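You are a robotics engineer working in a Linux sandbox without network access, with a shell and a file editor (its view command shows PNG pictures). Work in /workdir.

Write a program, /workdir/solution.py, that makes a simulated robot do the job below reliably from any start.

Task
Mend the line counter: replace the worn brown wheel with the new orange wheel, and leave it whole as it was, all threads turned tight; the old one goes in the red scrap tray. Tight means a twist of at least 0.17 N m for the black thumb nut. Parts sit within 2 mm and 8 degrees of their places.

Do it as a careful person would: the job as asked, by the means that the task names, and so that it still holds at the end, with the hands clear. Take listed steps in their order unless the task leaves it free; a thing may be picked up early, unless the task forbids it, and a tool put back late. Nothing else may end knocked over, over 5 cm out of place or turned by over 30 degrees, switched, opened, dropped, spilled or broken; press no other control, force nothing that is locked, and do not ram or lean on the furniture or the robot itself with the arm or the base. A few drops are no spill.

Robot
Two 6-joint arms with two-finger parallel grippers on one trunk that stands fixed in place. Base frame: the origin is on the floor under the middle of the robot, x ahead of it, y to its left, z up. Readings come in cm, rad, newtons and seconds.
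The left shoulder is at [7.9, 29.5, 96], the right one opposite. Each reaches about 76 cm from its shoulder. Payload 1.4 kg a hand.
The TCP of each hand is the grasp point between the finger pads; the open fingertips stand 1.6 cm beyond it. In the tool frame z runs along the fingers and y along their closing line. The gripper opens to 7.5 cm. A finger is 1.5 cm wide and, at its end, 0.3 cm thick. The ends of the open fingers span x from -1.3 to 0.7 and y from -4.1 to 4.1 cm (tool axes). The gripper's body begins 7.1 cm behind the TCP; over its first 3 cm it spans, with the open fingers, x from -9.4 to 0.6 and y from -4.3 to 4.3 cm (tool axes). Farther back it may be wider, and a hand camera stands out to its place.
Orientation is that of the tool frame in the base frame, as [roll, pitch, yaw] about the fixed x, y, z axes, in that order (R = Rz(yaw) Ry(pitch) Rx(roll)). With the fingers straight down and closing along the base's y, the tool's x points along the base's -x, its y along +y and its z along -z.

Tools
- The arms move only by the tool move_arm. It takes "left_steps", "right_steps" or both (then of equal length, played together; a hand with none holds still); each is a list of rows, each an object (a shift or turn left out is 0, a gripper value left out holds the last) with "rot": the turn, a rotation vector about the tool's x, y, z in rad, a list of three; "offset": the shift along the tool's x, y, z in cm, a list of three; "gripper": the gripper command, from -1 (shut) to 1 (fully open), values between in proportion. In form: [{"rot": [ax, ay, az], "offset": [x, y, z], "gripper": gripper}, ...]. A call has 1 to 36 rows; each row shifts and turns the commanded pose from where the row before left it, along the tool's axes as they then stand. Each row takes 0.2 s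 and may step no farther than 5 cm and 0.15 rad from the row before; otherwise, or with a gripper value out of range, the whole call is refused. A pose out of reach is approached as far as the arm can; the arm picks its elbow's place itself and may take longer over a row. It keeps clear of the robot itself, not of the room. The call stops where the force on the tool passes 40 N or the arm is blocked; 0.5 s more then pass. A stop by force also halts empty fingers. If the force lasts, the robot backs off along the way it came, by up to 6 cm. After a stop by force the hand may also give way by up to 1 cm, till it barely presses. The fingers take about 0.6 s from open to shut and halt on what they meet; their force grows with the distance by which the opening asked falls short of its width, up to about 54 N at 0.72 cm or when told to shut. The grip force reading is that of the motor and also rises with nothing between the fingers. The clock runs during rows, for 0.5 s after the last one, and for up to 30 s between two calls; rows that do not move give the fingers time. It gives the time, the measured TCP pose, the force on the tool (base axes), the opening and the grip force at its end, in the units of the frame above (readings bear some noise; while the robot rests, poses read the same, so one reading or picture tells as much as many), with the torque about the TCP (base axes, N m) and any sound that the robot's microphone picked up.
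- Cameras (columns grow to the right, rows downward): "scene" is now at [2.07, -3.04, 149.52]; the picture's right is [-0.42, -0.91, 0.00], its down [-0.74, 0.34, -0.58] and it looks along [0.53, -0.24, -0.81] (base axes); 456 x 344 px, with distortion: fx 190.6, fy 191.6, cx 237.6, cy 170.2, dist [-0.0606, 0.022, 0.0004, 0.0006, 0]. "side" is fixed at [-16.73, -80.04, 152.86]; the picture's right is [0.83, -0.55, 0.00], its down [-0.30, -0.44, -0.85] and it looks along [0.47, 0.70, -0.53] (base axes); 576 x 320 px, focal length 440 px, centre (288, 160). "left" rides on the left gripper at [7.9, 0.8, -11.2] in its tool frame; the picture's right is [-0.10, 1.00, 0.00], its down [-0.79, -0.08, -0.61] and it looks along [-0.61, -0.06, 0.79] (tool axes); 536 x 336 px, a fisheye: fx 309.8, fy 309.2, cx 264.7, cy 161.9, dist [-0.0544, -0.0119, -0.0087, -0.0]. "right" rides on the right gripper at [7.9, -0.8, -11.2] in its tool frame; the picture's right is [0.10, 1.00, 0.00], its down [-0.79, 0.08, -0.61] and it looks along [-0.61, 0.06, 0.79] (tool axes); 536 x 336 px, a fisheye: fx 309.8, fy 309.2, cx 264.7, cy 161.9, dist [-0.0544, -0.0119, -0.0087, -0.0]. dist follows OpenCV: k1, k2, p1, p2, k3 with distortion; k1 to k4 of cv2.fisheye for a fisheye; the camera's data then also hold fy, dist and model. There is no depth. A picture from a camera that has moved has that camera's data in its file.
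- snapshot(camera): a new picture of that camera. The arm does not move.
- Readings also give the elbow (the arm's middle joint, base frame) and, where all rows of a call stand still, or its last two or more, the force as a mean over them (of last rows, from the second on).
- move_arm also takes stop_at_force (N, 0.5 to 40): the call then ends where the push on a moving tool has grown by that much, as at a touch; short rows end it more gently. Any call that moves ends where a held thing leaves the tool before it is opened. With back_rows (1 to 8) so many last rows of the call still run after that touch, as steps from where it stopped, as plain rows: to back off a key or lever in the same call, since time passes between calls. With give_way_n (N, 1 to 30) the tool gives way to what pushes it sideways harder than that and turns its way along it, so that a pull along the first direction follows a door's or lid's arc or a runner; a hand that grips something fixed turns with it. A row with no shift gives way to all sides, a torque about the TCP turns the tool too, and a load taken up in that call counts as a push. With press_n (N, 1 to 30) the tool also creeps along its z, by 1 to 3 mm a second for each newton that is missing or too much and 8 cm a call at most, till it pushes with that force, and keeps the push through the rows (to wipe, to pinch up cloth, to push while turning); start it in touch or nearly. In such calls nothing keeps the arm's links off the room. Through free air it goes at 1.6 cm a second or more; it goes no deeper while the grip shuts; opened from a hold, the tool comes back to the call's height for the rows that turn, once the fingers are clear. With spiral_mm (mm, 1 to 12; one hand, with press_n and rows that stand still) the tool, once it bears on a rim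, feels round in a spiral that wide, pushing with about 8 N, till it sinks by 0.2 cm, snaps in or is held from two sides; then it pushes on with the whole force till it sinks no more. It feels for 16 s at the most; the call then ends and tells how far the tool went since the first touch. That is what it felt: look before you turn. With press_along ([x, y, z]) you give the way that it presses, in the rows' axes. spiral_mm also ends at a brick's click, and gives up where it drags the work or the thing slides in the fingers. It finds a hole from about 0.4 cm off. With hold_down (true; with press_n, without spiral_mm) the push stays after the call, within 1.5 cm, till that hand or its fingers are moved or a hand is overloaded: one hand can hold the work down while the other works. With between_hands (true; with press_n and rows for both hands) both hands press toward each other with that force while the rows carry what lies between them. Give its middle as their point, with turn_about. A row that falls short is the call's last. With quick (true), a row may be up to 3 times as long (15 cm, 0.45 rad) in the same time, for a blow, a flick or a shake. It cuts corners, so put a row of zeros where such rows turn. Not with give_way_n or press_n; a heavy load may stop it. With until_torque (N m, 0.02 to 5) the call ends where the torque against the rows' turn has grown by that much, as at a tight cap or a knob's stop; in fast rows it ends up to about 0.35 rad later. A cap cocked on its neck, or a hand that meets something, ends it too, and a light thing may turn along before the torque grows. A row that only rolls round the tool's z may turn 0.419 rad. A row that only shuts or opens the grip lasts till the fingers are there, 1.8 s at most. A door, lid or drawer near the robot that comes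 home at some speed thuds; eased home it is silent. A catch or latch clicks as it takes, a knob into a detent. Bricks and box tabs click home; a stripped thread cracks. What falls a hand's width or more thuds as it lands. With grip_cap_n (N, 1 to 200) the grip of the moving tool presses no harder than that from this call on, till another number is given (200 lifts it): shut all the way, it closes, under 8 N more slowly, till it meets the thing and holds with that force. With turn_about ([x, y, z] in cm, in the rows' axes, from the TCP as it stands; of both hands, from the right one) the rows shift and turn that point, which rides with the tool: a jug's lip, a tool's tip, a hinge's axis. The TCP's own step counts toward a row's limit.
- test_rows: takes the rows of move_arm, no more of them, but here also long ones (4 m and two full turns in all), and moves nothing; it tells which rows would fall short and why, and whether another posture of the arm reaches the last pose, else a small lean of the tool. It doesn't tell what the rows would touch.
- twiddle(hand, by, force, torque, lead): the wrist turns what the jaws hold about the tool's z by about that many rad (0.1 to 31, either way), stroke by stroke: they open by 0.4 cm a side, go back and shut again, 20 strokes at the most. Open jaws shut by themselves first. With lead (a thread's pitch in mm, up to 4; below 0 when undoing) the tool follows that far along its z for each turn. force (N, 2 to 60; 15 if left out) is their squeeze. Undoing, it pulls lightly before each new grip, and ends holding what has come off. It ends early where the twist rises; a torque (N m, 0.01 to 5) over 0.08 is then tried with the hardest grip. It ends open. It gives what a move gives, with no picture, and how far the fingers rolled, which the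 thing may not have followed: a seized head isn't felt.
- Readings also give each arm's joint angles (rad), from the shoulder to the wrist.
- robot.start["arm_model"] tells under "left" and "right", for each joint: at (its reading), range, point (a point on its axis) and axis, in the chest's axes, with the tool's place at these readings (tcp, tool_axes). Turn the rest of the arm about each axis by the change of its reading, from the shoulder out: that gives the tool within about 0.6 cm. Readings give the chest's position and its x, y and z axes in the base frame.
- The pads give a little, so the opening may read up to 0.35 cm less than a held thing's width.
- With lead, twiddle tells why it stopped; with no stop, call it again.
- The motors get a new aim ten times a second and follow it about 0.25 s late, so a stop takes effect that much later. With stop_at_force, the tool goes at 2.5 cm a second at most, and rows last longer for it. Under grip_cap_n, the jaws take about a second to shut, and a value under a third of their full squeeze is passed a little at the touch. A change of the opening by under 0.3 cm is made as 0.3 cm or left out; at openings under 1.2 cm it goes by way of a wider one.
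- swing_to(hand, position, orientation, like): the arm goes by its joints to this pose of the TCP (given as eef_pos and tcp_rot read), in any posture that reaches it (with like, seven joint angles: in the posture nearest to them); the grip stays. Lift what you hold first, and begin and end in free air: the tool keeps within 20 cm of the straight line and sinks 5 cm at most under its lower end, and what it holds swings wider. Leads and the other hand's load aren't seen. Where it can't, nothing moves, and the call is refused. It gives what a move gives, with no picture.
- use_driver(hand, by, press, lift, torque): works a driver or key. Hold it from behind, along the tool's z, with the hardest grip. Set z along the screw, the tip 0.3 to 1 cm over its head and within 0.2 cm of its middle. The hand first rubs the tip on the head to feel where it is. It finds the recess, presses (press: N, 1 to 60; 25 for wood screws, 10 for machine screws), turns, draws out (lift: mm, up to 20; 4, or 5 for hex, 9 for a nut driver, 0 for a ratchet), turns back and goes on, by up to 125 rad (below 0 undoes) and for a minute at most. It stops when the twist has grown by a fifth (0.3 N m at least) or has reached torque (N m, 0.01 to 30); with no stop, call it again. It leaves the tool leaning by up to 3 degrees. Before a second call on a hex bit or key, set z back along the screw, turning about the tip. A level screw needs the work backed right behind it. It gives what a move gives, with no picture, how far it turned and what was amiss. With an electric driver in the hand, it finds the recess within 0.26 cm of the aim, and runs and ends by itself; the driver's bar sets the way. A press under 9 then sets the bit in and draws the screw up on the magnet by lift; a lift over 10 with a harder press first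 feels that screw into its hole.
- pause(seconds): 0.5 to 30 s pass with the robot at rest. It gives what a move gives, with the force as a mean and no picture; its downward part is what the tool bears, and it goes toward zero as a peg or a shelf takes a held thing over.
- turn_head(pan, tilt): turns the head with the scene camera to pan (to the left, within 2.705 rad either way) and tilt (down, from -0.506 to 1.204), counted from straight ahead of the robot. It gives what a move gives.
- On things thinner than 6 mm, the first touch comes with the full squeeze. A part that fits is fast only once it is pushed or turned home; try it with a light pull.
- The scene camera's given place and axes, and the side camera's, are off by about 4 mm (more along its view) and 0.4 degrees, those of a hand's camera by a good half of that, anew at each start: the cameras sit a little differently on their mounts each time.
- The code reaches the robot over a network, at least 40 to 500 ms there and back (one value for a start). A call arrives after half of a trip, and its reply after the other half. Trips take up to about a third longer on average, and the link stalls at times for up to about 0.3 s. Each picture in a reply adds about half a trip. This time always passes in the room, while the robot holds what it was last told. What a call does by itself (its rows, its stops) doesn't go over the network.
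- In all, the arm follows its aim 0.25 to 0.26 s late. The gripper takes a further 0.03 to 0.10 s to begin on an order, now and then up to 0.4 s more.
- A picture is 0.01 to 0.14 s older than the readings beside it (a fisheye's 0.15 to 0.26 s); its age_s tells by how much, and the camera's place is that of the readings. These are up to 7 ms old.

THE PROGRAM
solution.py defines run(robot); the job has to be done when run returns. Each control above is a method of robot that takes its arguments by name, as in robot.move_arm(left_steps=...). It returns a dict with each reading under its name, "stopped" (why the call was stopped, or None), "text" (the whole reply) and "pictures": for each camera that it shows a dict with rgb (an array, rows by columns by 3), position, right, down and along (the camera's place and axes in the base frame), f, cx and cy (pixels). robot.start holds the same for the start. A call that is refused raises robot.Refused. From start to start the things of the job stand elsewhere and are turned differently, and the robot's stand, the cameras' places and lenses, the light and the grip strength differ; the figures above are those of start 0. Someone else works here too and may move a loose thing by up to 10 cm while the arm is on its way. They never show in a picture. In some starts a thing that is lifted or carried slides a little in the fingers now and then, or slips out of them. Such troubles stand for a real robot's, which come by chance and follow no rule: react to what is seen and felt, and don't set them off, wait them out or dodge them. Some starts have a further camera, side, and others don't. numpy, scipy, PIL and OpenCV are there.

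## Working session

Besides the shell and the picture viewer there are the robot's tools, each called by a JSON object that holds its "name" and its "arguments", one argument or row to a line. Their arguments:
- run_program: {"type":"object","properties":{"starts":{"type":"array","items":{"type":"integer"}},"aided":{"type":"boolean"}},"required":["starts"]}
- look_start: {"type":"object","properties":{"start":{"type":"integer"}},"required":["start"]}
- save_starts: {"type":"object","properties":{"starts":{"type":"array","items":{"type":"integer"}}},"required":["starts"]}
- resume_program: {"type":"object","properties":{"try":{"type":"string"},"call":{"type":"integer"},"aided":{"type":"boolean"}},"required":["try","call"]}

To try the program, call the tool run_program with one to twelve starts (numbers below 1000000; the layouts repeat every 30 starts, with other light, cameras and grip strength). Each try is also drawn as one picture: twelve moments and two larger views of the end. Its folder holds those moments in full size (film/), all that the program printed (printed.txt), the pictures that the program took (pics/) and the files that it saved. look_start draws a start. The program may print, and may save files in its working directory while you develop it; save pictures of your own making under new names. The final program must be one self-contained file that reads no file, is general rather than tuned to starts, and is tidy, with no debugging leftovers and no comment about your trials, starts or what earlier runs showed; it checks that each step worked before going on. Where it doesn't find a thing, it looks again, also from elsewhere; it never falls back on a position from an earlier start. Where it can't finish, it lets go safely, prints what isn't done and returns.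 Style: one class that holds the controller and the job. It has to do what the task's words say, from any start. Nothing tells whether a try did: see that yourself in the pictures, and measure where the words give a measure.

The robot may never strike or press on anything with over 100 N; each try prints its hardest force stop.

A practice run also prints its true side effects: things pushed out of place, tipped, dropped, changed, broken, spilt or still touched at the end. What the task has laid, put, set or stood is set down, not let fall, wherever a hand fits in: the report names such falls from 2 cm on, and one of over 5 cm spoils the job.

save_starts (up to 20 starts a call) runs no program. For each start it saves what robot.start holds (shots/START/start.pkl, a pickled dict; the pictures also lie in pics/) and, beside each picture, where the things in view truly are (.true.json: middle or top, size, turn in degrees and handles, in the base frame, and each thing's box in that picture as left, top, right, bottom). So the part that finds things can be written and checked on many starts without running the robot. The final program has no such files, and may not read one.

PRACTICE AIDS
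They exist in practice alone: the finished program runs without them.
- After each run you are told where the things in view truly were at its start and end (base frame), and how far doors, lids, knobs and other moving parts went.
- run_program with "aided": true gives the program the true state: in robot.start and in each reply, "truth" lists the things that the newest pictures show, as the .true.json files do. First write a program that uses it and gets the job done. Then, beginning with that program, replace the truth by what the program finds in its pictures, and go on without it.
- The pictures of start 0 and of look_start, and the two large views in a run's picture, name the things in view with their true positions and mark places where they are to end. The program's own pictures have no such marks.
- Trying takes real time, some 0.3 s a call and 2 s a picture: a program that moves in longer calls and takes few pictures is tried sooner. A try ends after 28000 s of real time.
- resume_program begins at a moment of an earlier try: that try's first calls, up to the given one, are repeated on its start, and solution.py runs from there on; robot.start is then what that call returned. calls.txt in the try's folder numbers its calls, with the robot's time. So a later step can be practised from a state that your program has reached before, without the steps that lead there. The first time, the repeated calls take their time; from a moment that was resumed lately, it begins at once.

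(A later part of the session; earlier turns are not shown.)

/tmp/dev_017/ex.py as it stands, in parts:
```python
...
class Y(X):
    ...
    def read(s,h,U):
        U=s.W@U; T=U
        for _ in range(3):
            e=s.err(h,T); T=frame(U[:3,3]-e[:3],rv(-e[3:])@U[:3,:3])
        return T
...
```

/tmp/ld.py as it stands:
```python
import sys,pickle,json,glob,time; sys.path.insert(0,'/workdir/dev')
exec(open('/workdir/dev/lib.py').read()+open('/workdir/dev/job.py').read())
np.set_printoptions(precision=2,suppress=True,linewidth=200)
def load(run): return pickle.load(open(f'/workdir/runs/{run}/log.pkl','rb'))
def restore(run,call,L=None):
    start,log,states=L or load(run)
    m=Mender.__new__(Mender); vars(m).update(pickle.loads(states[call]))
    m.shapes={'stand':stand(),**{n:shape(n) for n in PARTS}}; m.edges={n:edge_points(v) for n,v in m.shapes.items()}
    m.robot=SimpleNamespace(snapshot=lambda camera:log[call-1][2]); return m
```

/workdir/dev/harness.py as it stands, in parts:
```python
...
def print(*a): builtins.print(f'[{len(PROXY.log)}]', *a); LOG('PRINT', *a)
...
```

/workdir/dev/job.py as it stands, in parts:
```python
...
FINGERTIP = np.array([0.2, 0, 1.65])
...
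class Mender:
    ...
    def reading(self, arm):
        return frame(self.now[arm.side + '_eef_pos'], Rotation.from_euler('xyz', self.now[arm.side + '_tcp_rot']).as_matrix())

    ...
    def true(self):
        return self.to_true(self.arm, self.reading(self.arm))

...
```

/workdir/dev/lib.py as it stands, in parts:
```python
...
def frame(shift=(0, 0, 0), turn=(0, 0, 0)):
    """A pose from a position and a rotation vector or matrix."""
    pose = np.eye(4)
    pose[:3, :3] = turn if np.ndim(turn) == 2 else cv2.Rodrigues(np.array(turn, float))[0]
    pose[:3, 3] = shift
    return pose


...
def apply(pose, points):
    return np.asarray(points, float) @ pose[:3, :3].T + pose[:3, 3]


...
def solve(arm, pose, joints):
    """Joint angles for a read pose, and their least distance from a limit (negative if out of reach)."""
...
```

```bash
cd /workdir && for s in 1 5 13 28 22 7; do echo "== $s"; grep -h "MARK\|PRINT\|Error\|STOPPED\|KEY" runs/019_start$s/dbg.txt | cut -c1-120 | tail -22; done
```

```text
== 1
200 420 MARK ===== 3 gear -> table
219 457 MARK ===== 4 spacer -> table
238 491 MARK ===== 5 old wheel -> tray
258 534 MARK ===== 6 new wheel -> seat
287 597 MARK ===== 7 spacer -> seat
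317 660 MARK ===== 8 gear -> seat
344 713 MARK ===== 9 bridge -> seat
370 765 MARK ===== 10 left nut -> seat
466 982 STOPPED stopped in row 9 (left hand): the held thing left the tool; the commanded pose is now the measured one
466 982 PRINT Trying again: the left nut left the fingers.
483 1028 STOPPED stopped in row 8 (left hand): the held thing left the tool; the commanded pose is now the measured one
483 1028 PRINT Trying again: the left nut left the fingers.
501 1076 STOPPED stopped in row 6 (left hand): the held thing left the tool; the commanded pose is now the measured one
501 1076 PRINT Trying again: the left nut left the fingers.
516 1117 STOPPED stopped in row 10 (left hand): the held thing left the tool; the commanded pose is now the measured one
516 1117 PRINT Trying again: the left nut left the fingers.
533 1163 PRINT Trying again: the fingers missed the left nut.
548 1203 STOPPED stopped in row 7 (left hand): the held thing left the tool; the commanded pose is now the measured one
548 1203 PRINT Trying again: the left nut left the fingers.
566 1252 STOPPED stopped in row 9 (left hand): the held thing left the tool; the commanded pose is now the measured one
566 1252 PRINT Trying again: the left nut left the fingers.
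566 1252 Traceback (most recent call last): File "solution.py", line 1266, in run m = Dev(PROXY); m.mend(); m.mark('END'
== 5
261 456 MARK ===== 3 gear -> table
280 483 MARK ===== 4 spacer -> table
300 512 MARK ===== 5 old wheel -> tray
319 540 MARK ===== 6 new wheel -> seat
354 600 MARK ===== 7 spacer -> seat
398 668 MARK ===== 8 gear -> seat
427 717 MARK ===== 9 bridge -> seat
454 762 MARK ===== 10 left nut -> seat
567 959 MARK ===== 11 right nut -> seat
592 1007 PRINT Trying again: the fingers missed the right nut.
663 1152 STOPPED stopped in row 8 (right hand): the held thing left the tool; the commanded pose is now the measured one
663 1152 PRINT Trying again: the right nut left the fingers.
686 1200 STOPPED stopped in row 7 (right hand): the held thing left the tool; the commanded pose is now the measured one
686 1200 PRINT Trying again: the right nut left the fingers.
700 1229 PRINT Trying again: the fingers missed the right nut.
715 1262 STOPPED stopped in row 6 (right hand): the held thing left the tool; the commanded pose is now the measured one
715 1262 PRINT Trying again: the right nut left the fingers.
737 1307 STOPPED stopped in row 6 (right hand): the held thing left the tool; the commanded pose is now the measured one
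737 1307 PRINT Trying again: the right nut left the fingers.
759 1352 STOPPED stopped in row 6 (right hand): the held thing left the tool; the commanded pose is now the measured one
759 1352 PRINT Trying again: the right nut left the fingers.
759 1352 Traceback (most recent call last): File "solution.py", line 1266, in run m = Dev(PROXY); m.mend(); m.mark('END'
== 13
98 184 PRINT Trying again: the fingers missed the right nut.
221 372 MARK ===== 2 bridge -> table
242 405 MARK ===== 3 gear -> table
261 434 MARK ===== 4 spacer -> table
282 468 MARK ===== 5 old wheel -> tray
301 499 MARK ===== 6 new wheel -> seat
338 564 MARK ===== 7 spacer -> seat
381 642 MARK ===== 8 gear -> seat
416 701 MARK ===== 9 bridge -> seat
442 745 MARK ===== 10 left nut -> seat
511 888 PRINT Trying again: the fingers missed the left nut.
532 936 PRINT Trying again: the fingers missed the left nut.
551 986 PRINT Trying again: the left nut left the fingers.
574 1038 STOPPED stopped in row 7 (left hand): the held thing left the tool; the commanded pose is now the measured one
574 1038 PRINT Trying again: the left nut left the fingers.
592 1077 STOPPED stopped in row 11 (left hand): the held thing left the tool; the commanded pose is now the measured one
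592 1077 PRINT Trying again: the left nut left the fingers.
616 1130 STOPPED stopped in row 5 (left hand): the held thing left the tool; the commanded pose is now the measured one
616 1130 PRINT Trying again: the left nut left the fingers.
640 1181 STOPPED stopped in row 6 (left hand): the held thing left the tool; the commanded pose is now the measured one
640 1181 PRINT Trying again: the left nut left the fingers.
640 1181 Traceback (most recent call last): File "solution.py", line 1266, in run m = Dev(PROXY); m.mend(); m.mark('END'
== 28
4 6 MARK ===== 0 left nut -> table
116 176 MARK ===== 1 right nut -> table
134 215 PRINT Trying again: the fingers missed the right nut.
153 254 PRINT Trying again: the fingers missed the right nut.
172 293 PRINT Trying again: the fingers missed the right nut.
192 335 PRINT Trying again: the fingers missed the right nut.
213 380 PRINT Trying again: the fingers missed the right nut.
235 427 PRINT Trying again: the fingers missed the right nut.
254 467 PRINT Trying again: the fingers missed the right nut.
254 467 Traceback (most recent call last): File "solution.py", line 1266, in run m = Dev(PROXY); m.mend(); m.mark('END')
== 22
4 6 MARK ===== 0 left nut -> table
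80 147 PRINT Trying again: the fingers missed the left nut.
81 149 KEY heard thud
94 179 PRINT Trying again: the fingers missed the left nut.
108 211 PRINT Trying again: the fingers missed the left nut.
122 242 PRINT Trying again: the fingers missed the left nut.
139 282 PRINT Trying again: the fingers missed the left nut.
154 316 PRINT Trying again: the fingers missed the left nut.
168 348 PRINT Trying again: the fingers missed the left nut.
168 348 Traceback (most recent call last): File "solution.py", line 1266, in run m = Dev(PROXY); m.mend(); m.mark('END')
== 7
4 5 MARK ===== 0 left nut -> table
90 159 MARK ===== 1 right nut -> table
104 185 PRINT Trying again: the fingers missed the right nut.
227 367 MARK ===== 2 bridge -> table
239 384 STOPPED stopped in row 8 (left hand): the held thing left the tool; the commanded pose is now the measured one
239 384 PRINT Trying again: the bridge left the fingers.
253 404 Traceback (most recent call last): File "solution.py", line 1266, in run m = Dev(PROXY); m.mend(); m.mark('END')
```

```bash
cd /workdir && awk '$1>=440 && $1<=486' runs/019_start1/dbg.txt | cut -c1-220; grep "plan" runs/019_start1/dbg.txt | tail -3
```

```text
441 926 stroke [-0.44 -0.16 -0.03] M [0.01, -0.26, 0.06] grip 2.38 29.5 true (([0. , 5.8, 6.8]), 0.0, 0)
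444 931 stroke [-0.35 -0.21 0.09] M [-0.06, -0.02, -0.06] grip 4.05 0.0 true (([0. , 5.8, 6.8]), 0.0, 0)
446 937 stroke [-0.46 -0.14 0.02] M [-0.05, -0.26, 0.1] grip 2.35 30.3 true (([0. , 5.8, 6.8]), -178.0, 0)
449 942 stroke [-0.16 -0.07 0.12] M [0.02, -0.06, -0.03] grip 4.05 0.1 true (([0. , 5.8, 6.8]), -178.0, 0)
451 948 stroke [-0.39 -0.17 0.07] M [-0.13, -0.26, 0.07] grip 2.35 30.7 true (([0. , 5.8, 6.7]), 3.0, 0)
454 954 stroke [-0.31 -0.26 0.25] M [-0.05, -0.02, -0.03] grip 4.05 0.0 true (([0. , 5.8, 6.7]), 2.0, 0)
456 959 stroke [-0.48 -0.19 0.02] M [-0.12, -0.28, 0.05] grip 2.35 30.4 true (([0. , 5.8, 6.7]), -177.0, 0)
459 965 stroke [-0.28 -0.18 0.06] M [-0.03, -0.01, -0.03] grip 4.05 0.1 true (([0. , 5.8, 6.7]), -177.0, 0)
461 970 stroke [-0.45 -0.16 0.] M [-0.12, -0.3, 0.1] grip 2.35 31.0 true (([0. , 5.8, 6.6]), 3.0, 0)
464 976 stroke [-0.28 -0.2 0.2] M [-0.01, -0.01, -0.05] grip 4.05 0.0 true (([0. , 5.8, 6.6]), 4.0, 0)
466 982 STOPPED stopped in row 9 (left hand): the held thing left the tool; the commanded pose is now the measured one
466 982 PRINT Trying again: the left nut left the fingers.
468 986 plan ('left', 'tilt 10', ([0., 0., -100., 80.]), 'cost 1.0') to [0. 5.8 6.6] 2.0s
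470 992 look good 0.99 share 0.49 n 516 tip [-0.2 6.03 10.84] moved [-0.78 -0.94 -0.08]
472 998 look good 0.89 share 0.48 n 407 tip [-0.15 6.15 10.37] moved [2.17 2.15 0.14]
474 1007 look good 0.97 share 0.25 n 301 tip [-0.18 5.39 10.58] moved [2.32 -0.16 -0.03]
478 1018 settle 4 miss [0.59 -0.03 0.67] bias [0.87 -2.79 2.94]
479 1020 glide miss [2.31 0.05 0.27] F [0.5, -0.3, 1.0]
480 1021 glide miss [3.48 -0.51 1.87] F [1.0, -0.7, 1.4]
481 1023 glide miss [4.17 -1.1 1.67] F [1.3, -0.7, 1.2]
483 1028 STOPPED stopped in row 8 (left hand): the held thing left the tool; the commanded pose is now the measured one
483 1028 PRINT Trying again: the left nut left the fingers.
485 1032 plan ('left', 'tilt 10', ([0., 0., -100., 80.]), 'cost 1.0') to [0. 5.8 6.6] 1.3s
518 1120 plan ('left', 'tilt 10', ([0., 0., -100., 80.]), 'cost 1.0') to [0. 5.8 6.6] 2.1s
535 1166 plan ('left', 'tilt 10', ([0., 0., -100., 80.]), 'cost 1.0') to [0. 5.8 6.6] 1.3s
550 1207 plan ('left', 'tilt 10', ([0., 0., -100., 80.]), 'cost 1.0') to [0. 5.8 6.6] 1.3s
```

```bash
cd /workdir && awk '$1>=116 && $1<=156' runs/019_start28/dbg.txt | cut -c1-220
```

```text
116 176 look good 0.90 share 0.26 n 150 tip [-17.21 5.22 4.71] moved [-0.66 0.49 -0.61]
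116 176 sight left nut good 1.00 share 1.00 n 56 [-17.36 5.17 0.03] moved [0.5 -1.05 0.26] rot [-0. 0.3 3.2] true (([-17.3, 5.2, 0.]), -162.0, 0)
116 176 MARK ===== 1 right nut -> table
116 176 plan ('right', 'tilt 15', ([0., 0., -80., 100.]), 'cost 0.8') to [-17.2 -5.6 0.] 1.7s
118 181 look good 0.98 share 0.45 n 464 tip [-0.14 -5.5 10.66] moved [-0.49 2.26 1.15]
120 186 look good 0.89 share 0.50 n 404 tip [0.13 -5.82 10.14] moved [0.34 -0.67 0.71]
122 194 look good 0.98 share 0.21 n 248 tip [0.26 -5.97 10.95] moved [2.24 0.78 1.18]
125 201 settle 3 miss [-1.07 -0.05 -0.05] bias [0.82 -1.33 1.8]
126 202 glide miss [0.51 -0.09 0.68] F [-0.3, -0.4, 1.9]
127 204 glide miss [0.54 -0.86 0.5] F [-0.1, -0.4, 1.3]
128 205 glide miss [0.97 0.17 1.62] F [0.6, -0.1, 1.2]
130 209 stroke [-0.21 -0.24 0.13] M [-0.13, -0.42, -0.06] grip 2.36 53.8 true (([0. , -5.8, 6.6]), 91.0, 0)
133 214 stroke [0.2 -0.04 1.04] M [0.02, -0.02, 0.05] grip 4.06 0.1 true (([0. , -5.8, 6.6]), 92.0, 0)
134 215 PRINT Trying again: the fingers missed the right nut.
136 218 plan ('right', 'tilt 15', ([0., 0., -80., 100.]), 'cost 0.8') to [-17.2 -5.6 0.] 0.9s
138 223 look good 0.97 share 0.47 n 481 tip [-0.16 -5.9 10.45] moved [-0.64 -0.92 -0.83]
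140 228 look good 0.93 share 0.48 n 407 tip [0.11 -5.79 10.35] moved [-0.01 -0.13 0.46]
142 236 look good 0.99 share 0.21 n 241 tip [0.3 -6.01 11.19] moved [1.57 0.96 0.94]
144 240 settle 2 miss [0.29 0.62 1.15] bias [1.02 -0.9 2.61]
145 241 glide miss [-0.06 0.46 1.57] F [0.9, 0.3, 1.1]
146 243 glide miss [0.05 0.09 -0.81] F [0.4, 0.2, 0.9]
147 244 glide miss [1.12 0.09 2.41] F [-1.1, -1.1, 0.1]
149 248 stroke [-0.23 -0.19 0.12] M [-0.16, -0.28, -0.09] grip 2.36 52.8 true (([0. , -5.8, 6.7]), -88.0, 0)
152 253 stroke [0.19 0.15 1.08] M [0.03, -0.07, 0.03] grip 4.05 0.1 true (([0. , -5.8, 6.7]), -88.0, 0)
153 254 PRINT Trying again: the fingers missed the right nut.
155 256 plan ('right', 'tilt 15', ([0., 0., -80., 100.]), 'cost 0.8') to [-17.2 -5.6 0.] 1.1s
```

```bash
cd /workdir && awk '$1>=4 && $1<=84' runs/019_start22/dbg.txt | cut -c1-220
```

```text
4 6 counter [47.05 5.2 74.] -0.0 {'tray': ([-12.15, -15.36]), 'new wheel': ([8.06, 10.82])}
4 6 MARK ===== 0 left nut -> table
4 6 plan ('left', 'tilt 20', ([0., 0., -100., 80.]), 'cost 1.0') to [-10.8 16. 0.] 2.6s
7 12 look good 0.98 share 0.54 n 468 tip [-6.4 1.59 13.65] moved [5.83 17.29 -3.93]
7 12 mount [0.96 1.51 -4.49 -0.28 -0.15 0.03]
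9 16 look good 1.00 share 0.43 n 476 tip [0.21 5.34 10.84] moved [-0.03 -3.3 1.03]
11 20 look good 0.99 share 0.22 n 286 tip [0.17 5.55 10.23] moved [1.14 -2.45 0.25]
13 29 look good 0.91 share 0.44 n 378 tip [-0.03 5.72 10.92] moved [1.02 0.94 0.58]
16 36 settle 3 miss [-0.29 0.22 -1.18] bias [1.51 -0.13 1.51]
17 37 glide miss [0.91 -0.41 0.72] F [-0.8, 0.2, 1.2]
18 39 glide miss [-0.32 0.61 2.01] F [1.5, -0.1, 1.3]
19 40 glide miss [0.9 -0.12 0.61] F [0.5, -0.3, 2.1]
21 44 stroke [-0.45 -0.04 0.17] M [-0.22, -0.46, -0.07] grip 2.35 50.8 true (([0. , 5.8, 6.6]), 92.0, 0)
24 49 stroke [0.1 -0.1 0.78] M [0.05, -0.05, 0.05] grip 4.05 0.0 true (([0. , 5.8, 6.6]), 92.0, 0)
26 53 stroke [-0.38 0.04 0.11] M [-0.07, 0.13, -0.08] grip 2.35 50.4 true (([0. , 5.8, 6.7]), -87.0, 0)
29 58 stroke [0.12 -0.1 0.84] M [0.04, -0.05, 0.07] grip 4.05 0.0 true (([0. , 5.8, 6.7]), -87.0, 0)
31 62 stroke [-0.39 0.06 0.12] M [-0.03, 0.07, -0.09] grip 2.35 51.4 true (([0. , 5.8, 6.7]), 93.0, 0)
34 67 stroke [0.11 -0.11 0.8] M [0.07, -0.04, 0.05] grip 4.05 0.0 true (([0. , 5.8, 6.7]), 93.0, 0)
36 71 stroke [-0.4 0.06 0.12] M [0.1, 0.17, -0.09] grip 2.35 50.8 true (([0. , 5.8, 6.8]), -87.0, 0)
39 75 stroke [0.12 -0.08 0.85] M [0.02, -0.03, 0.06] grip 4.05 0.1 true (([0. , 5.8, 6.8]), -87.0, 0)
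41 80 stroke [-0.37 0.02 0.11] M [-0.14, -0.46, -0.07] grip 2.35 51.3 true (([0. , 5.8, 6.8]), 94.0, 0)
44 84 stroke [-0.04 -0.14 0.86] M [-0.03, -0.03, 0.03] grip 4.05 0.1 true (([0. , 5.8, 6.8]), 94.0, 0)
46 88 stroke [-0.39 0.03 0.11] M [-0.15, -0.42, -0.07] grip 2.35 51.1 true (([0. , 5.8, 6.9]), -85.0, 0)
49 93 stroke [0.15 -0.11 0.82] M [0.03, -0.03, 0.03] grip 4.05 0.0 true (([0. , 5.8, 6.9]), -85.0, 0)
51 98 stroke [-0.34 0.09 0.16] M [-0.03, -0.32, 0.01] grip 2.35 50.9 true (([0. , 5.8, 6.9]), 95.0, 0)
54 102 stroke [-0.01 -0.12 0.8] M [-0.02, -0.05, 0.05] grip 4.05 0.0 true (([0. , 5.8, 6.9]), 95.0, 0)
56 106 stroke [-0.36 0.03 0.09] M [-0.14, -0.34, -0.06] grip 2.35 51.2 true (([0. , 5.8, 7.]), -85.0, 0)
59 111 stroke [0.05 -0.11 0.77] M [0.04, -0.06, 0.04] grip 4.05 0.0 true (([0. , 5.8, 7.]), -85.0, 0)
61 115 stroke [-0.42 0.02 0.13] M [-0.12, -0.23, -0.07] grip 2.35 51.2 true (([0. , 5.8, 7.]), 95.0, 0)
64 120 stroke [0.02 -0.1 0.87] M [-0.05, 0.0, 0.04] grip 4.05 0.0 true (([0. , 5.8, 7.]), 95.0, 0)
66 124 stroke [-0.34 0.09 0.15] M [-0.06, -0.04, -0.05] grip 2.35 51.0 true (([0. , 5.8, 7.1]), -85.0, 0)
69 129 stroke [0.09 -0.09 0.83] M [0.09, -0.08, 0.02] grip 4.05 0.0 true (([0. , 5.8, 7.1]), -85.0, 0)
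71 133 stroke [-0.33 0.1 0.11] M [-0.14, -0.52, -0.06] grip 2.35 50.8 true (([0. , 5.8, 7.1]), 95.0, 0)
74 137 stroke [0.16 -0.04 0.89] M [0.01, -0.04, 0.04] grip 4.05 0.1 true (([0. , 5.8, 7.1]), 96.0, 0)
76 142 stroke [-0.29 0.12 0.09] M [-0.09, -0.52, -0.07] grip 2.35 51.1 true (([0. , 5.8, 7.2]), -84.0, 0)
79 146 stroke [0.13 -0.09 0.82] M [0.07, -0.01, 0.03] grip 4.05 0.0 true (([0.2, 4.8, 7.2]), -153.0, 90)
80 147 PRINT Trying again: the fingers missed the left nut.
81 149 KEY heard thud
82 150 plan ('left', 'tilt 20', ([0., 0., -100., 80.]), 'cost 0.5') to [-10.8 16. 0.] 0.5s
84 156 look good 0.86 share 0.43 n 403 tip [0.19 6.01 11.4] moved [-0.65 2.02 -0.72]
```

```bash
cd /workdir && cat > /tmp/a1.py <<'EOF'
exec(open('/tmp/ld.py').read())
run,c0,c1,side=sys.argv[1],int(sys.argv[2]),int(sys.argv[3]),sys.argv[4]
L=load(run); start,log,states=L
k=max(c for c in states if c<=c0); m=restore(run,k,L); arm=m.arm
cmd=arm.command.copy()
for c in range(k+1,c1+1):
    n,a,r=log[c-1]
    if n!='move_arm': continue
    rows=a[side+'_steps']; path=[]
    for row in rows:
        cmd=cmd@frame(row.get('offset',(0,0,0)),row.get('rot',(0,0,0))); path.append(cmd)
    m.now=r; read=m.reading(arm)
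    q=np.array(r[side+'_joint angles'])[arm.real]
    qc=solve(arm,cmd,q)[0]; qr=solve(arm,read,q)[0]
    prev=solve(arm,path[-2],q)[0] if len(path)>1 else qc
    if c>=c0: print(c,len(rows),'q',q,'cmd-read',((qc-qr)*1000).round(),'lastrow',((qc-prev)*1000).round(),'tip',apply(m.true(),FINGERTIP),'gap',r[side+'_finger_gap'],'F',r[side+'_contact_force'])
    if r['stopped']: cmd=read
EOF
python3 /tmp/a1.py 019_start28 123 153 right; echo; python3 /tmp/a1.py 019_start22 66 80 left;  echo; python3 /tmp/a1.py 019_start1 455 467 left
```

```text
123 2 q [0.31 0.87 1.13 1.14 1.84 1.74] cmd-read [ 3. 13. 11. -5. 12.  4.] lastrow [  3.  14.  29. -39.   3.   1.] tip [-0.04 -5.76  8.01] gap 4.04 F [1.4, 0.0, 1.1]
124 10 q [0.31 0.88 1.13 1.14 1.84 1.74] cmd-read [-2. -4. -4.  1.  7.  0.] lastrow [0. 0. 0. 0. 0. 0.] tip [-0.19 -5.73  7.89] gap 4.04 F [-7.0, -1.6, -1.0]
125 10 q [0.31 0.88 1.11 1.15 1.84 1.74] cmd-read [-1.  1. -9. 10.  5.  4.] lastrow [0. 0. 0. 0. 0. 0.] tip [ 0.11 -5.79  8.26] gap 4.04 F [-1.3, 0.4, -0.2]
126 5 q [0.31 0.88 1.13 1.13 1.84 1.74] cmd-read [-0. 13.  7. -2.  6.  7.] lastrow [0. 0. 0. 0. 0. 0.] tip [-0.05 -5.79  7.69] gap 4.04 F [-0.3, -0.4, 1.9]
127 4 q [0.31 0.88 1.13 1.12 1.84 1.74] cmd-read [-1. 10. 11. -5.  6.  9.] lastrow [0. 0. 0. 0. 0. 0.] tip [-0.05 -5.71  7.41] gap 4.04 F [-0.1, -0.4, 1.3]
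128 4 q [0.31 0.89 1.15 1.11 1.84 1.74] cmd-read [ 1.  9.  6. -1.  6.  9.] lastrow [0. 0. 0. 0. 0. 0.] tip [-0.1  -5.82  6.99] gap 4.04 F [0.6, -0.1, 1.2]
129 2 q [0.31 0.89 1.15 1.1  1.84 1.74] cmd-read [-1.  8.  7.  0.  4.  8.] lastrow [0. 0. 0. 0. 0. 0.] tip [-0.04 -5.73  6.98] gap 2.36 F [-0.1, 0.0, 1.1]
130 10 q [ 0.29  0.86  1.19  1.03  1.32 -1.44] cmd-read [-11. -15. -35.  37.  -4.   3.] lastrow [ -11.   14.  -65.  130.  -30. -331.] tip [-0.19 -5.73  6.35] gap 2.36 F [-8.7, -0.3, -8.0]
131 1 q [ 0.3   0.86  1.19  1.02  1.32 -1.45] cmd-read [-4. -1. -8. 14. -1. -3.] lastrow [0. 0. 0. 0. 0. 0.] tip [-0.1  -5.65  6.25] gap 2.36 F [-4.9, -1.4, -2.1]
132 1 q [ 0.3   0.86  1.19  1.02  1.32 -1.44] cmd-read [ -6.  -0. -10.  17.  -1.  -3.] lastrow [0. 0. 0. 0. 0. 0.] tip [-0.09 -5.58  6.26] gap 4.06 F [0.1, 0.1, -0.6]
133 10 q [0.3  0.87 1.12 1.13 1.83 1.74] cmd-read [-4. 11. -8.  7.  4. 10.] lastrow [-15.  20. -67. 127. -20. 322.] tip [ 0.2  -5.85  8.24] gap 4.06 F [-3.2, -0.2, -1.4]
134 2 q [0.3  0.87 1.11 1.14 1.82 1.74] cmd-read [-4. 11.  7.  1.  9.  8.] lastrow [0. 0. 0. 0. 0. 0.] tip [ 0.46 -5.68  8.59] gap 0.0 F [-1.9, -0.2, 0.6]
135 2 q [0.3  0.87 1.11 1.14 1.83 1.74] cmd-read [-4. 11.  3.  5.  9.  9.] lastrow [0. 0. 0. 0. 0. 0.] tip [ 0.45 -5.7   8.49] gap 1.5 F [1.3, 0.8, 1.2]
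136 5 q [0.3  0.86 1.   1.25 1.82 1.73] cmd-read [ -7. -18.  -7.   8.  -5.  -7.] lastrow [0. 0. 0. 0. 0. 0.] tip [ 0.59 -5.6  11.7 ] gap 1.5 F [-0.5, -0.1, -1.3]
137 19 q [0.31 0.74 1.26 0.84 1.66 0.33] cmd-read [  2. -13.   0.   2.  -3.  -6.] lastrow [0. 0. 0. 0. 0. 0.] tip [-0.1  -5.81 10.54] gap 4.0 F [4.6, 0.5, 0.3]
139 22 q [ 0.3   0.83  1.11  1.11  1.32 -1.42] cmd-read [ -4.  15. -20.  17.  -2.  -2.] lastrow [0. 0. 0. 0. 0. 0.] tip [ 0.11 -5.37  9.58] gap 4.0 F [-4.2, 0.3, -1.0]
141 36 q [0.3  0.85 1.04 1.23 1.84 1.73] cmd-read [  4.  15. -19.  19.   8.  14.] lastrow [0. 0. 0. 0. 0. 0.] tip [ 0.32 -6.03 11.19] gap 4.0 F [-5.3, -2.4, 0.0]
143 2 q [0.31 0.87 1.13 1.13 1.85 1.74] cmd-read [  5.  21. -11.  14.   9.  12.] lastrow [  3.  14.  30. -40.   3.   1.] tip [ 0.01 -5.99  8.16] gap 4.0 F [4.4, 1.0, 1.7]
144 10 q [0.31 0.87 1.12 1.15 1.84 1.74] cmd-read [  0.  -1. -10.   9.   6.   2.] lastrow [0. 0. 0. 0. 0. 0.] tip [-0.01 -5.87  8.19] gap 4.0 F [-0.3, -0.2, 0.4]
145 5 q [0.31 0.88 1.14 1.12 1.84 1.74] cmd-read [ 2. 15. -5. 10.  6.  5.] lastrow [0. 0. 0. 0. 0. 0.] tip [ 0.02 -5.86  7.64] gap 4.0 F [0.9, 0.3, 1.1]
146 4 q [0.31 0.88 1.14 1.12 1.84 1.74] cmd-read [ 2. 19. -8. 10.  6.  8.] lastrow [0. 0. 0. 0. 0. 0.] tip [ 0.01 -5.82  7.58] gap 4.0 F [0.4, 0.2, 0.9]
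147 4 q [0.31 0.89 1.14 1.11 1.84 1.74] cmd-read [ 2. 10.  0.  0.  5.  7.] lastrow [0. 0. 0. 0. 0. 0.] tip [-0.09 -5.82  6.97] gap 4.0 F [-1.1, -1.1, 0.1]
148 2 q [0.31 0.89 1.14 1.11 1.84 1.74] cmd-read [ 2. 12. -3.  6.  5.  8.] lastrow [0. 0. 0. 0. 0. 0.] tip [-0.03 -5.81  6.96] gap 2.36 F [-1.0, -1.3, 1.5]
149 10 q [ 0.3   0.85  1.2   1.01  1.32 -1.44] cmd-read [-11. -11. -43.  49.  -1.  -0.] lastrow [ -11.   12.  -63.  128.  -32. -330.] tip [-0.21 -5.61  6.29] gap 2.36 F [-7.4, 0.0, -4.2]
150 1 q [ 0.3   0.85  1.2   1.01  1.32 -1.44] cmd-read [ -3.  -1. -12.  18.   1.   1.] lastrow [0. 0. 0. 0. 0. 0.] tip [-0.09 -5.52  6.22] gap 2.35 F [-2.1, -1.0, -1.4]
151 1 q [ 0.3   0.85  1.2   1.01  1.32 -1.44] cmd-read [ -4.  -2. -10.  17.  -1.  -0.] lastrow [0. 0. 0. 0. 0. 0.] tip [-0.08 -5.5   6.21] gap 4.05 F [0.1, 0.5, -0.2]
152 10 q [0.31 0.87 1.11 1.14 1.83 1.73] cmd-read [-7. 11. -8. 10.  4. 14.] lastrow [-14.  21. -69. 128. -20. 322.] tip [ 0.21 -5.68  8.33] gap 4.05 F [-7.7, -3.3, -0.2]
153 2 q [0.3  0.87 1.1  1.15 1.83 1.74] cmd-read [-4.  9.  4. -0.  7. 10.] lastrow [0. 0. 0. 0. 0. 0.] tip [ 0.3  -5.7   8.54] gap 0.0 F [-3.5, -1.2, -0.2]

66 10 q [0.49 0.83 1.2  1.2  1.86 1.91] cmd-read [  2.   1. -34.  21.   7.   7.] lastrow [  -9.   61. -121.  172.  -37.  331.] tip [-0.19  5.99  7.96] gap 2.35 F [-4.4, 2.0, -5.9]
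67 1 q [0.49 0.83 1.2  1.2  1.86 1.92] cmd-read [ -1.   4. -15.  11.   1.  -2.] lastrow [0. 0. 0. 0. 0. 0.] tip [-0.18  5.98  7.92] gap 2.35 F [-2.6, 1.8, -1.2]
68 1 q [0.49 0.83 1.2  1.21 1.86 1.92] cmd-read [  1.   4. -10.   4.   2.  -1.] lastrow [0. 0. 0. 0. 0. 0.] tip [-0.16  6.03  8.03] gap 4.05 F [-3.3, 2.8, -0.5]
69 10 q [ 0.41  0.71  1.41  0.9   1.21 -1.32] cmd-read [ -3.  13. -10.   4.  -5.  -8.] lastrow [  -1.   39.  -98.  164.  -41. -335.] tip [0.06 5.82 8.08] gap 4.05 F [-7.6, 2.1, -0.2]
70 2 q [ 0.41  0.71  1.41  0.9   1.21 -1.32] cmd-read [-2. 13. -9. -3. -1. -5.] lastrow [0. 0. 0. 0. 0. 0.] tip [-0.08  5.86  8.1 ] gap 2.35 F [-2.6, 0.5, -0.5]
71 10 q [0.49 0.83 1.2  1.21 1.87 1.92] cmd-read [  2.  -7. -22.  11.   2.   8.] lastrow [  -7.   62. -123.  174.  -37.  332.] tip [-0.2   5.98  7.98] gap 2.35 F [-9.5, 4.9, -4.1]
72 1 q [0.49 0.83 1.2  1.21 1.87 1.92] cmd-read [ -0.   4. -13.   8.   0.  -4.] lastrow [0. 0. 0. 0. 0. 0.] tip [-0.17  6.02  7.98] gap 2.35 F [-4.5, 2.9, -1.6]
73 1 q [0.49 0.83 1.19 1.22 1.87 1.92] cmd-read [ -1.   4. -11.   5.   0.  -3.] lastrow [0. 0. 0. 0. 0. 0.] tip [-0.18  5.98  8.06] gap 4.05 F [-2.9, 1.3, 0.1]
74 10 q [ 0.41  0.71  1.41  0.89  1.22 -1.31] cmd-read [ -4.  15. -11.   8. -11. -15.] lastrow [  -2.   38.  -97.  164.  -41. -335.] tip [0.08 5.84 8.19] gap 4.05 F [-5.3, 1.6, 0.3]
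75 2 q [ 0.41  0.71  1.41  0.9   1.21 -1.32] cmd-read [ -3.  16. -12.   2.  -3.  -7.] lastrow [0. 0. 0. 0. 0. 0.] tip [-0.08  5.83  8.21] gap 2.35 F [-3.5, 0.2, 0.4]
76 10 q [0.49 0.83 1.2  1.21 1.86 1.92] cmd-read [  4.  -3. -29.  19.   7.   8.] lastrow [  -9.   62. -122.  173.  -38.  331.] tip [-0.16  6.05  8.09] gap 2.35 F [-9.2, 5.3, -4.5]
77 1 q [0.49 0.83 1.18 1.22 1.86 1.92] cmd-read [-1.  5.  2.  3. -0. -3.] lastrow [0. 0. 0. 0. 0. 0.] tip [0.17 5.88 8.48] gap 2.35 F [2.6, -0.8, 0.2]
78 1 q [0.49 0.83 1.18 1.22 1.86 1.92] cmd-read [-1.  6. -0.  4. -0. -3.] lastrow [0. 0. 0. 0. 0. 0.] tip [0.16 5.91 8.47] gap 4.05 F [0.5, -1.0, 0.9]
79 10 q [ 0.41  0.71  1.41  0.89  1.21 -1.31] cmd-read [ -3.  13. -12.   8.  -5.  -9.] lastrow [  -1.   39.  -96.  163.  -41. -335.] tip [-0.    5.77  8.17] gap 4.05 F [-7.3, 1.7, -1.3]
80 2 q [ 0.41  0.71  1.41  0.9   1.21 -1.32] cmd-read [-3. 12. -8.  3. -4. -6.] lastrow [0. 0. 0. 0. 0. 0.] tip [-0.02  5.77  8.2 ] gap 0.0 F [-5.0, 1.1, 0.7]

455 6 q [0.54 0.9  1.1  1.18 1.73 1.89] cmd-read [ -2. -12.   2.   5.  -3.   4.] lastrow [0. 0. 0. 0. 0. 0.] tip [-0.17  5.66  7.39] gap 2.35 F [2.6, -1.8, -0.1]
456 10 q [ 0.6   0.89  1.12  1.03  1.43 -1.18] cmd-read [  9. -27. -35.  25. -14.  -9.] lastrow [  23.   -1.  -51.   74.  -23. -289.] tip [0.27 6.25 6.82] gap 2.35 F [-6.2, 5.1, -4.9]
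457 1 q [ 0.6   0.9   1.1   1.05  1.44 -1.19] cmd-read [  3.  -3. -19.  12.  -0.   2.] lastrow [0. 0. 0. 0. 0. 0.] tip [0.34 6.37 6.71] gap 2.35 F [-8.5, 5.8, 0.4]
458 1 q [ 0.6   0.9   1.1   1.04  1.43 -1.19] cmd-read [  3.  -2. -20.  14.  -1.   2.] lastrow [0. 0. 0. 0. 0. 0.] tip [0.36 6.35 6.73] gap 4.05 F [-2.1, 0.6, -0.8]
459 10 q [0.54 0.91 1.1  1.18 1.73 1.88] cmd-read [ -0. -22.  11.   3.  -6.  12.] lastrow [  9.  -1.   2.  55. -27. 320.] tip [0.02 5.83 7.05] gap 4.05 F [-0.4, -0.4, -1.1]
460 6 q [0.53 0.9  1.11 1.17 1.73 1.88] cmd-read [ -0. -15.  -2.  10.  -4.   7.] lastrow [0. 0. 0. 0. 0. 0.] tip [-0.09  5.89  7.02] gap 2.35 F [3.6, -2.3, -1.4]
461 10 q [ 0.61  0.89  1.13  1.01  1.43 -1.18] cmd-read [ 11. -26. -36.  28. -11.  -9.] lastrow [  23.   -4.  -46.   72.  -24. -288.] tip [0.24 6.06 6.43] gap 2.35 F [-4.5, 4.0, -6.9]
462 1 q [ 0.6   0.9   1.11  1.03  1.43 -1.18] cmd-read [  3.  -1. -23.  16.  -1.   2.] lastrow [0. 0. 0. 0. 0. 0.] tip [0.3  6.18 6.32] gap 2.35 F [-5.9, 3.7, 0.3]
463 1 q [ 0.6   0.9   1.11  1.02  1.43 -1.18] cmd-read [  3.   1. -26.  19.  -1.   1.] lastrow [0. 0. 0. 0. 0. 0.] tip [-0.27  5.64  6.93] gap 4.05 F [-2.5, 1.4, -1.3]
464 10 q [0.54 0.9  1.11 1.17 1.73 1.88] cmd-read [ -0. -12.  -1.  12.  -4.  11.] lastrow [  9.  -1.   3.  55. -27. 320.] tip [0.01 5.79 7.24] gap 4.05 F [6.6, -4.0, -1.1]
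465 6 q [0.53 0.9  1.11 1.18 1.73 1.89] cmd-read [  1. -12.  -2.   8.  -3.   5.] lastrow [0. 0. 0. 0. 0. 0.] tip [-0.07  5.9   7.21] gap 2.38 F [2.6, -0.8, -0.1]
466 10 q [ 0.6   0.89  1.11  0.89  1.47 -0.57] cmd-read [  21.  -27.  -27.  158.  -50. -609.] lastrow [  23.   -5.  -44.   70.  -23. -288.] tip [0.64 4.07 7.47] gap 0.0 F [-0.7, 0.6, -0.5]
467 2 q [ 0.6   0.89  1.11  0.89  1.47 -0.57] cmd-read [-1. -1.  3. -3. -2.  0.] lastrow [0. 0. 0. 0. 0. 0.] tip [0.63 4.05 7.49] gap 1.5 F [2.2, -1.4, 0.5]
```

```bash
cd /workdir && for d in runs/017_start* runs/019_start*; do echo -n "$d: "; awk '/MARK/{if(s!="")printf "%s n=%d sw=%.2f..%.2f last[%s] | ",s,n,mn,mx,last; s=""; if($0~/nut/){s=$6 "-" $9; n=0; mn=9;mx=-9}} /stroke/{l=$0; sub(/.*stroke \[/,"",l); split(l,a,/[] ]+/); if($0~/grip 4/){if(a[3]<mn)mn=a[3]; if(a[3]>mx)mx=a[3]} else {n++; last=a[3]; t=$0; sub(/.*true \(\(\[[^,]*,[^,]*, /,"",t); sub(/\]\)/,"",t); last=last " " t}} END{print ""}' $d/dbg.txt | cut -c1-330; done
```

```text
runs/017_start16: left-table n=16 sw=0.12..0.25 last[1.01 8.1, -25.0, 1)] | right-table n=26 sw=0.20..0.40 last[1.15 8.3, -43.0, 1)] | left-seat n=20 sw=0.14..0.31 last[0.08 6.6, -45.0, 0)] | 
runs/017_start2: left-table n=14 sw=-0.12..0.01 last[0.66 7.9, 45.0, 1)] | right-table n=18 sw=0.04..0.17 last[0.97 8.1, -2.0, 2)] | left-seat n=16 sw=0.01..0.11 last[0.06 6.6, 31.0, 0)] | 
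runs/017_start6: left-table n=21 sw=0.10..0.41 last[0.95 8.2, 17.0, 1)] | right-table n=22 sw=0.14..0.30 last[0.95 8.2, -33.0, 1)] | left-seat n=32 sw=0.38..0.42 last[0.04 6.6, 5.0, 0)] | 
runs/017_start9: left-table n=15 sw=0.11..0.22 last[0.89 8.1, -29.0, 0)] | right-table n=13 sw=0.12..0.25 last[1.3 8.5, 90.0, 1)] | left-seat n=25 sw=0.38..0.53 last[0.08 6.6, -41.0, 0)] | 
runs/019_start0: left-table n=14 sw=0.50..0.70 last[0.58 7.7, -78.0, 1)] | right-table n=22 sw=0.13..0.31 last[0.92 8., -26.0, 1)] | left-seat n=20 sw=0.16..0.25 last[0.02 6.6, -111.0, 0)] | right-seat n=34 sw=-0.04..0.18 last[0.06 6.6, -62.0, 0)] | 
runs/019_start1: left-table n=16 sw=0.20..0.31 last[1.14 8.3, -18.0, 1)] | right-table n=15 sw=0.22..0.47 last[1.04 8.2, -25.0, 2)] | 
runs/019_start10: left-table n=16 sw=0.29..0.35 last[0.87 8.1, 59.0, 1)] | right-table n=19 sw=0.15..0.23 last[1.04 8.2, 36.0, 1)] | left-seat n=17 sw=-0.09..0.01 last[0.09 6.6, 36.0, 0)] | right-seat n=22 sw=0.30..0.39 last[0.06 6.6, 1.0, 0)] | 
runs/019_start13: left-table n=12 sw=0.45..0.60 last[1.15 8.4, 45.0, 2)] | right-table n=22 sw=0.19..0.51 last[1.48 8.7, -29.0, 1)] | 
runs/019_start15: left-table n=15 sw=0.16..0.34 last[0.96 8.2, -25.0, 1)] | right-table n=15 sw=-0.02..0.05 last[0.67 7.8, -79.0, 1)] | left-seat n=19 sw=0.17..0.33 last[0.07 6.6, -37.0, 0)] | right-seat n=15 sw=0.03..0.17 last[0.03 6.6, -97.0, 0)] | 
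runs/019_start17: left-table n=20 sw=0.08..0.16 last[0.93 8.1, -4.0, 1)] | right-table n=34 sw=0.12..0.18 last[0.99 8.1, -15.0, 1)] | left-seat n=22 sw=0.35..0.39 last[0.01 6.6, -27.0, 0)] | right-seat n=39 sw=0.17..0.18 last[0.07 6.6, -46.0, 0)] | 
runs/019_start20: left-table n=13 sw=-0.04..0.14 last[0.54 7.7, 110.0, 1)] | right-table n=22 sw=0.08..0.24 last[0.9 8., -79.0, 1)] | left-seat n=18 sw=0.03..0.14 last[0.03 6.6, 103.0, 0)] | right-seat n=24 sw=0.12..0.31 last[0.08 6.6, -93.0, 0)] | 
runs/019_start22: 
runs/019_start27: left-table n=18 sw=0.02..0.16 last[0.93 8.1, 17.0, 1)] | right-table n=15 sw=0.16..0.34 last[0.96 8.2, -21.0, 1)] | left-seat n=23 sw=0.29..0.38 last[0.1 6.6, 14.0, 0)] | right-seat n=22 sw=-0.13..0.03 last[0.02 6.6, -42.0, 0)] | 
runs/019_start28: left-table n=21 sw=-0.13..0.10 last[0.96 8.3, -72.0, 1)] | 
runs/019_start5: left-table n=20 sw=0.02..0.31 last[1.09 8.3, -58.0, 1)] | right-table n=12 sw=0.77..1.13 last[1.26 8.4, -74.0, 2)] | left-seat n=19 sw=0.30..0.49 last[0.11 6.6, -128.0, 0)] | 
runs/019_start7: left-table n=14 sw=0.30..0.41 last[1.12 8.3, -19.0, 1)] | right-table n=22 sw=0.45..0.65 last[1.18 8.3, -28.0, 1)] | 
```

```bash
cd /workdir && awk '$1>=227' runs/019_start7/dbg.txt | cut -c1-200 | grep -v "glide miss" | head -40; echo; awk '$1>=203 && $1<=236' runs/019_start27/dbg.txt | cut -c1-200 | grep -v "glide miss"; ls runs/019_start7; cat runs/019_start7/*.txt | grep -iv "^[0-9]" | head -30 | cut -c1-200
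```

```text
227 367 look good 0.78 share 0.59 n 315 tip [-4.32 17.08 5.17] moved [-0.29 0.47 -0.56]
227 367 sight right nut good 1.00 share 1.00 n 56 [-4.3 16.95 0.07] moved [-0.44 0.94 0.72] rot [-0. 0.2 1.] true (([-4.2, 16.8, 0.]), -38.0, 0)
227 367 MARK ===== 2 bridge -> table
227 367 plan ('left', 'tilt 20', ([0., 0.]), 'cost 0.0') to [-13.2 1.2 0.] 0.0s
230 371 look good 0.98 share 0.41 n 435 tip [-0.01 -0.08 10.95] moved [0.45 1.78 -0.47]
232 375 settle 2 miss [0.34 -0.34 0.54] bias [1.14 -1.06 5.1]
237 380 look good 0.97 share 0.34 n 266 tip [-0.15 0.04 6.98] moved [-0.54 -1.11 -0.08]
237 380 sight bridge good 0.93 share 0.69 n 264 [0.03 -0.02 5.6] moved [0.69 1.42 0.01] rot [-0.1 0.3 0.2] true (([0. , 0. , 5.6]), -90.0, 0)
239 384 STOPPED stopped in row 8 (left hand): the held thing left the tool; the commanded pose is now the measured one
239 384 PRINT Trying again: the bridge left the fingers.
241 386 plan ('left', 'tilt 20', ([0., 0.]), 'cost 0.0') to [-13.2 1.2 0.] 0.0s
243 389 look good 0.79 share 0.18 n 100 tip [-0.07 -0.4 11.24] moved [-0.75 -0.87 0.02]
243 389 sight bridge good 0.04 share 0.84 n 13 [-0.01 0.01 5.25] moved [-0.09 0.12 -3.55] rot [0.3 -0. -0.3] true (([-14.6, 2. , 0.]), -95.0, 0)
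243 389 sight bridge good 0.53 share 0.12 n 19 [-0.34 0.2 1.18] moved [-3.66 2.18 -0.23] rot [-0.2 -0. -13.9] true (([-14.6, 2. , 0.]), -95.0, 0)
243 389 sight bridge good 0.32 share 0.52 n 18 [28.19 -24.05 0.] moved [25.88 25.55 0.01] rot [0.2 -0.1 -167.2] true (([-14.6, 2. , 0.]), -95.0, 0)
243 389 sight bridge good 0.29 share 0.50 n 16 [28.2 -24.12 0.01] moved [26.01 24.8 0.09] rot [-0.1 -0.1 12.3] true (([-14.6, 2. , 0.]), -95.0, 0)
245 392 look good 0.91 share 0.43 n 222 tip [-5.6 0.02 13.26] moved [0.13 0.78 -0.23]
245 392 sight bridge good 0.04 share 0.81 n 9 [-0. 0. 5.5] moved [-0.04 0.05 -0.98] rot [0.1 -0.1 0.] true (([-14.6, 2. , 0.]), -95.0, 0)
245 392 sight bridge good 0.46 share 0.26 n 31 [-0.91 0.22 1.12] moved [-9.38 2.42 -0.77] rot [-0.3 -0. -1.9] true (([-14.6, 2. , 0.]), -95.0, 0)
245 392 sight bridge good 0.31 share 0.63 n 18 [37.18 -14.14 0.11] moved [99.44 -27.6 1.09] rot [0.1 -0. 122.5] true (([-14.6, 2. , 0.]), -95.0, 0)
245 392 sight bridge good 0.41 share 0.58 n 22 [37.35 -14.1 0.1] moved [101.16 -27.26 1.] rot [-0.1 0. -59.6] true (([-14.6, 2. , 0.]), -95.0, 0)
247 394 look good 0.90 share 0.45 n 197 tip [-11.59 -0.03 13.26] moved [-0.08 -0.17 -0.14]
247 394 sight bridge good 0.04 share 0.72 n 7 [0. 0. 5.79] moved [0.04 0. 1.9] rot [0. 0.1 -0.] true (([-14.6, 2. , 0.]), -95.0, 0)
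247 394 sight bridge good 0.43 share 0.17 n 16 [-0.81 0.28 1.16] moved [-8.44 2.99 -0.36] rot [-0.1 -0. -9.8] true (([-14.6, 2. , 0.]), -95.0, 0)
247 394 sight bridge good 0.30 share 0.65 n 18 [35.84 -13.98 0.09] moved [94.36 -15.82 0.85] rot [-0. 0. 22.7] true (([-14.6, 2. , 0.]), -95.0, 0)
249 397 look good 0.80 share 0.10 n 56 tip [1.41 -0.35 13.63] moved [0. 0. 0.]
249 397 sight bridge good 0.04 share 0.56 n 8 [-0.01 0. 5.37] moved [-0.09 0.01 -2.33] rot [-0. -0.1 -0.] true (([-14.6, 2. , 0.]), -95.0, 0)
249 397 sight bridge good 0.30 share 0.52 n 18 [27.06 -23.41 -0.01] moved [16.62 27.85 -0.14] rot [-0. 0.1 -171.5] true (([-14.6, 2. , 0.]), -95.0, 0)
249 397 sight bridge good 0.35 share 0.47 n 19 [26.96 -23.38 -0.01] moved [15.58 28.18 -0.14] rot [0. 0. 9.8] true (([-14.6, 2. , 0.]), -95.0, 0)
251 400 look good 0.91 share 0.43 n 169 tip [-11.86 -13.1 13.62] moved [-1.53 0.41 -0.16]
251 400 sight bridge good 0.10 share 0.64 n 12 [-0. -0.01 5.37] moved [-0. -0.08 -2.25] rot [0.3 -0.1 -0.2] true (([-14.6, 2. , 0.]), -95.0, 0)
251 400 sight bridge good 0.23 share 0.86 n 21 [30.1 -20.49 0.03] moved [41.04 27.11 0.31] rot [0.1 -0.1 -163.6] true (([-14.6, 2. , 0.]), -95.0, 0)
251 400 sight bridge good 0.24 share 0.77 n 20 [30.9 -20.43 0.04] moved [48.99 27.7 0.45] rot [-0.1 -0.1 5.7] true (([-14.6, 2. , 0.]), -95.0, 0)
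251 400 sight bridge good 0.23 share 0.54 n 21 [-0.68 -1.46 1.19] moved [-0.84 5.42 -0.1] rot [-0. 0. -76.4] true (([-14.6, 2. , 0.]), -95.0, 0)
251 400 sight bridge good 0.24 share 0.49 n 20 [-0.82 -1.29 1.2] moved [-2.19 7.11 -0.01] rot [0.1 0.1 97.2] true (([-14.6, 2. , 0.]), -95.0, 0)
253 404 look good 0.88 share 0.50 n 182 tip [-11.83 12.55 13.96] moved [-1.44 -0.94 1.75]
253 404 sight bridge good 0.07 share 0.52 n 7 [-0. 0. 5.36] moved [-0.04 0. -2.41] rot [-0. -0.1 0.] true (([-14.6, 2. , 0.]), -95.0, 0)
253 404 sight bridge good 0.31 share 0.27 n 16 [-1.21 0.69 1.19] moved [-12.37 7.08 -0.15] rot [0.1 0. -9.8] true (([-14.6, 2. , 0.]), -95.0, 0)
253 404 sight bridge good 0.83 share 0.38 n 77 [-14.71 2.15 -0.] moved [0.9 41.48 -0.03] rot [0.3 -0.3 174.8] true (([-14.6, 2. , 0.]), -95.0, 0)
253 404 sight bridge good 0.49 share 0.50 n 57 [-14.85 0.73 0.] moved [-0.46 27.33 0.05] rot [-0.1 0. -5.4] true (([-14.6, 2. , 0.]), -95.0, 0)

205 352 look good 0.83 share 0.53 n 239 tip [-10.53 2.27 5.85] moved [-0.5 0.33 -0.32]
205 352 sight bridge good 1.00 share 0.92 n 337 [-10.87 2.22 -0.05] moved [1.48 -0.63 -0.51] rot [0.4 0.3 0.2] true (([-10.8, 2.2, 0.]), -90.0, 0)
205 352 MARK ===== 3 gear -> table
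205 352 plan ('right', 'tilt 20', ([0., 0.]), 'cost 0.0') to [-6. 12.8 0.] 0.3s
207 354 look good 0.94 share 0.56 n 411 tip [-0.09 0.17 8.5] moved [-0.62 0.52 0.]
209 358 settle 2 miss [0.65 0.5 -0.1] bias [1.61 -0.42 2.45]
214 364 look good 0.93 share 0.63 n 475 tip [0.01 -0.05 4.61] moved [0.68 -1.1 -0.31]
214 364 sight gear good 0.96 share 0.62 n 46 [0.03 -0.02 4.38] moved [-0.53 0.8 -0.24] rot [0. 0.2 -0.1] true (([0. , 0. , 4.4]), -90.0, 0)
215 367 STOPPED stopped in row 6 (right hand): the held thing left the tool; the commanded pose is now the measured one
215 367 PRINT Trying again: the gear left the fingers.
217 369 plan ('right', 'tilt 20', ([0., 0.]), 'cost 0.0') to [-6. 12.8 0.] 0.2s
219 371 look good 0.94 share 0.54 n 363 tip [0.05 -0.04 8.52] moved [-0.39 1.13 0.34]
219 371 sight gear good 0.85 share 0.91 n 52 [-0. 0. 4.44] moved [-0.02 0.05 0.39] rot [0. 0.4 0.] true (([0. , 0. , 4.4]), -78.0, 0)
221 375 settle 2 miss [-0.57 0.72 -1.08] bias [1.2 0.08 1.69]
226 381 look good 0.94 share 0.61 n 467 tip [0.08 0.03 4.56] moved [0.76 -1.62 -0.36]
226 381 sight gear good 0.96 share 0.60 n 45 [0.02 0.04 4.4] moved [-0.73 2.09 0.04] rot [0. 0.2 -0.3] true (([0. , 0. , 4.4]), -80.0, 1)
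229 386 look good 0.86 share 0.74 n 332 tip [-5.93 12.64 4.39] moved [0.95 -0.18 0.68]
235 394 look good 0.89 share 0.65 n 302 tip [-5.77 12.26 4.74] moved [-1.59 1.3 -0.35]
235 394 sight gear good 0.83 share 1.00 n 55 [-5.96 12.57 0.08] moved [1.02 -0.89 0.77] rot [0. 0.1 4.8] true (([-5.9, 12.5, 0.]), -80.0, 0)
235 394 MARK ===== 4 spacer -> table
235 394 plan ('right', 'tilt 20', ([0., 0.]), 'cost 0.5') to [-13.6 -8. 0.] 0.5s
calls.txt
dbg.txt
film
film.png
log.pkl
pics
printed.txt
solution.py
[104] Trying again: the fingers missed the right nut.
[239] Trying again: the bridge left the fingers.
^^^^^^^^^^
  File "solution.py", line 914, in approach
    raise RuntimeError(f'the {name} is out of reach')
RuntimeError: the bridge is out of reach
```

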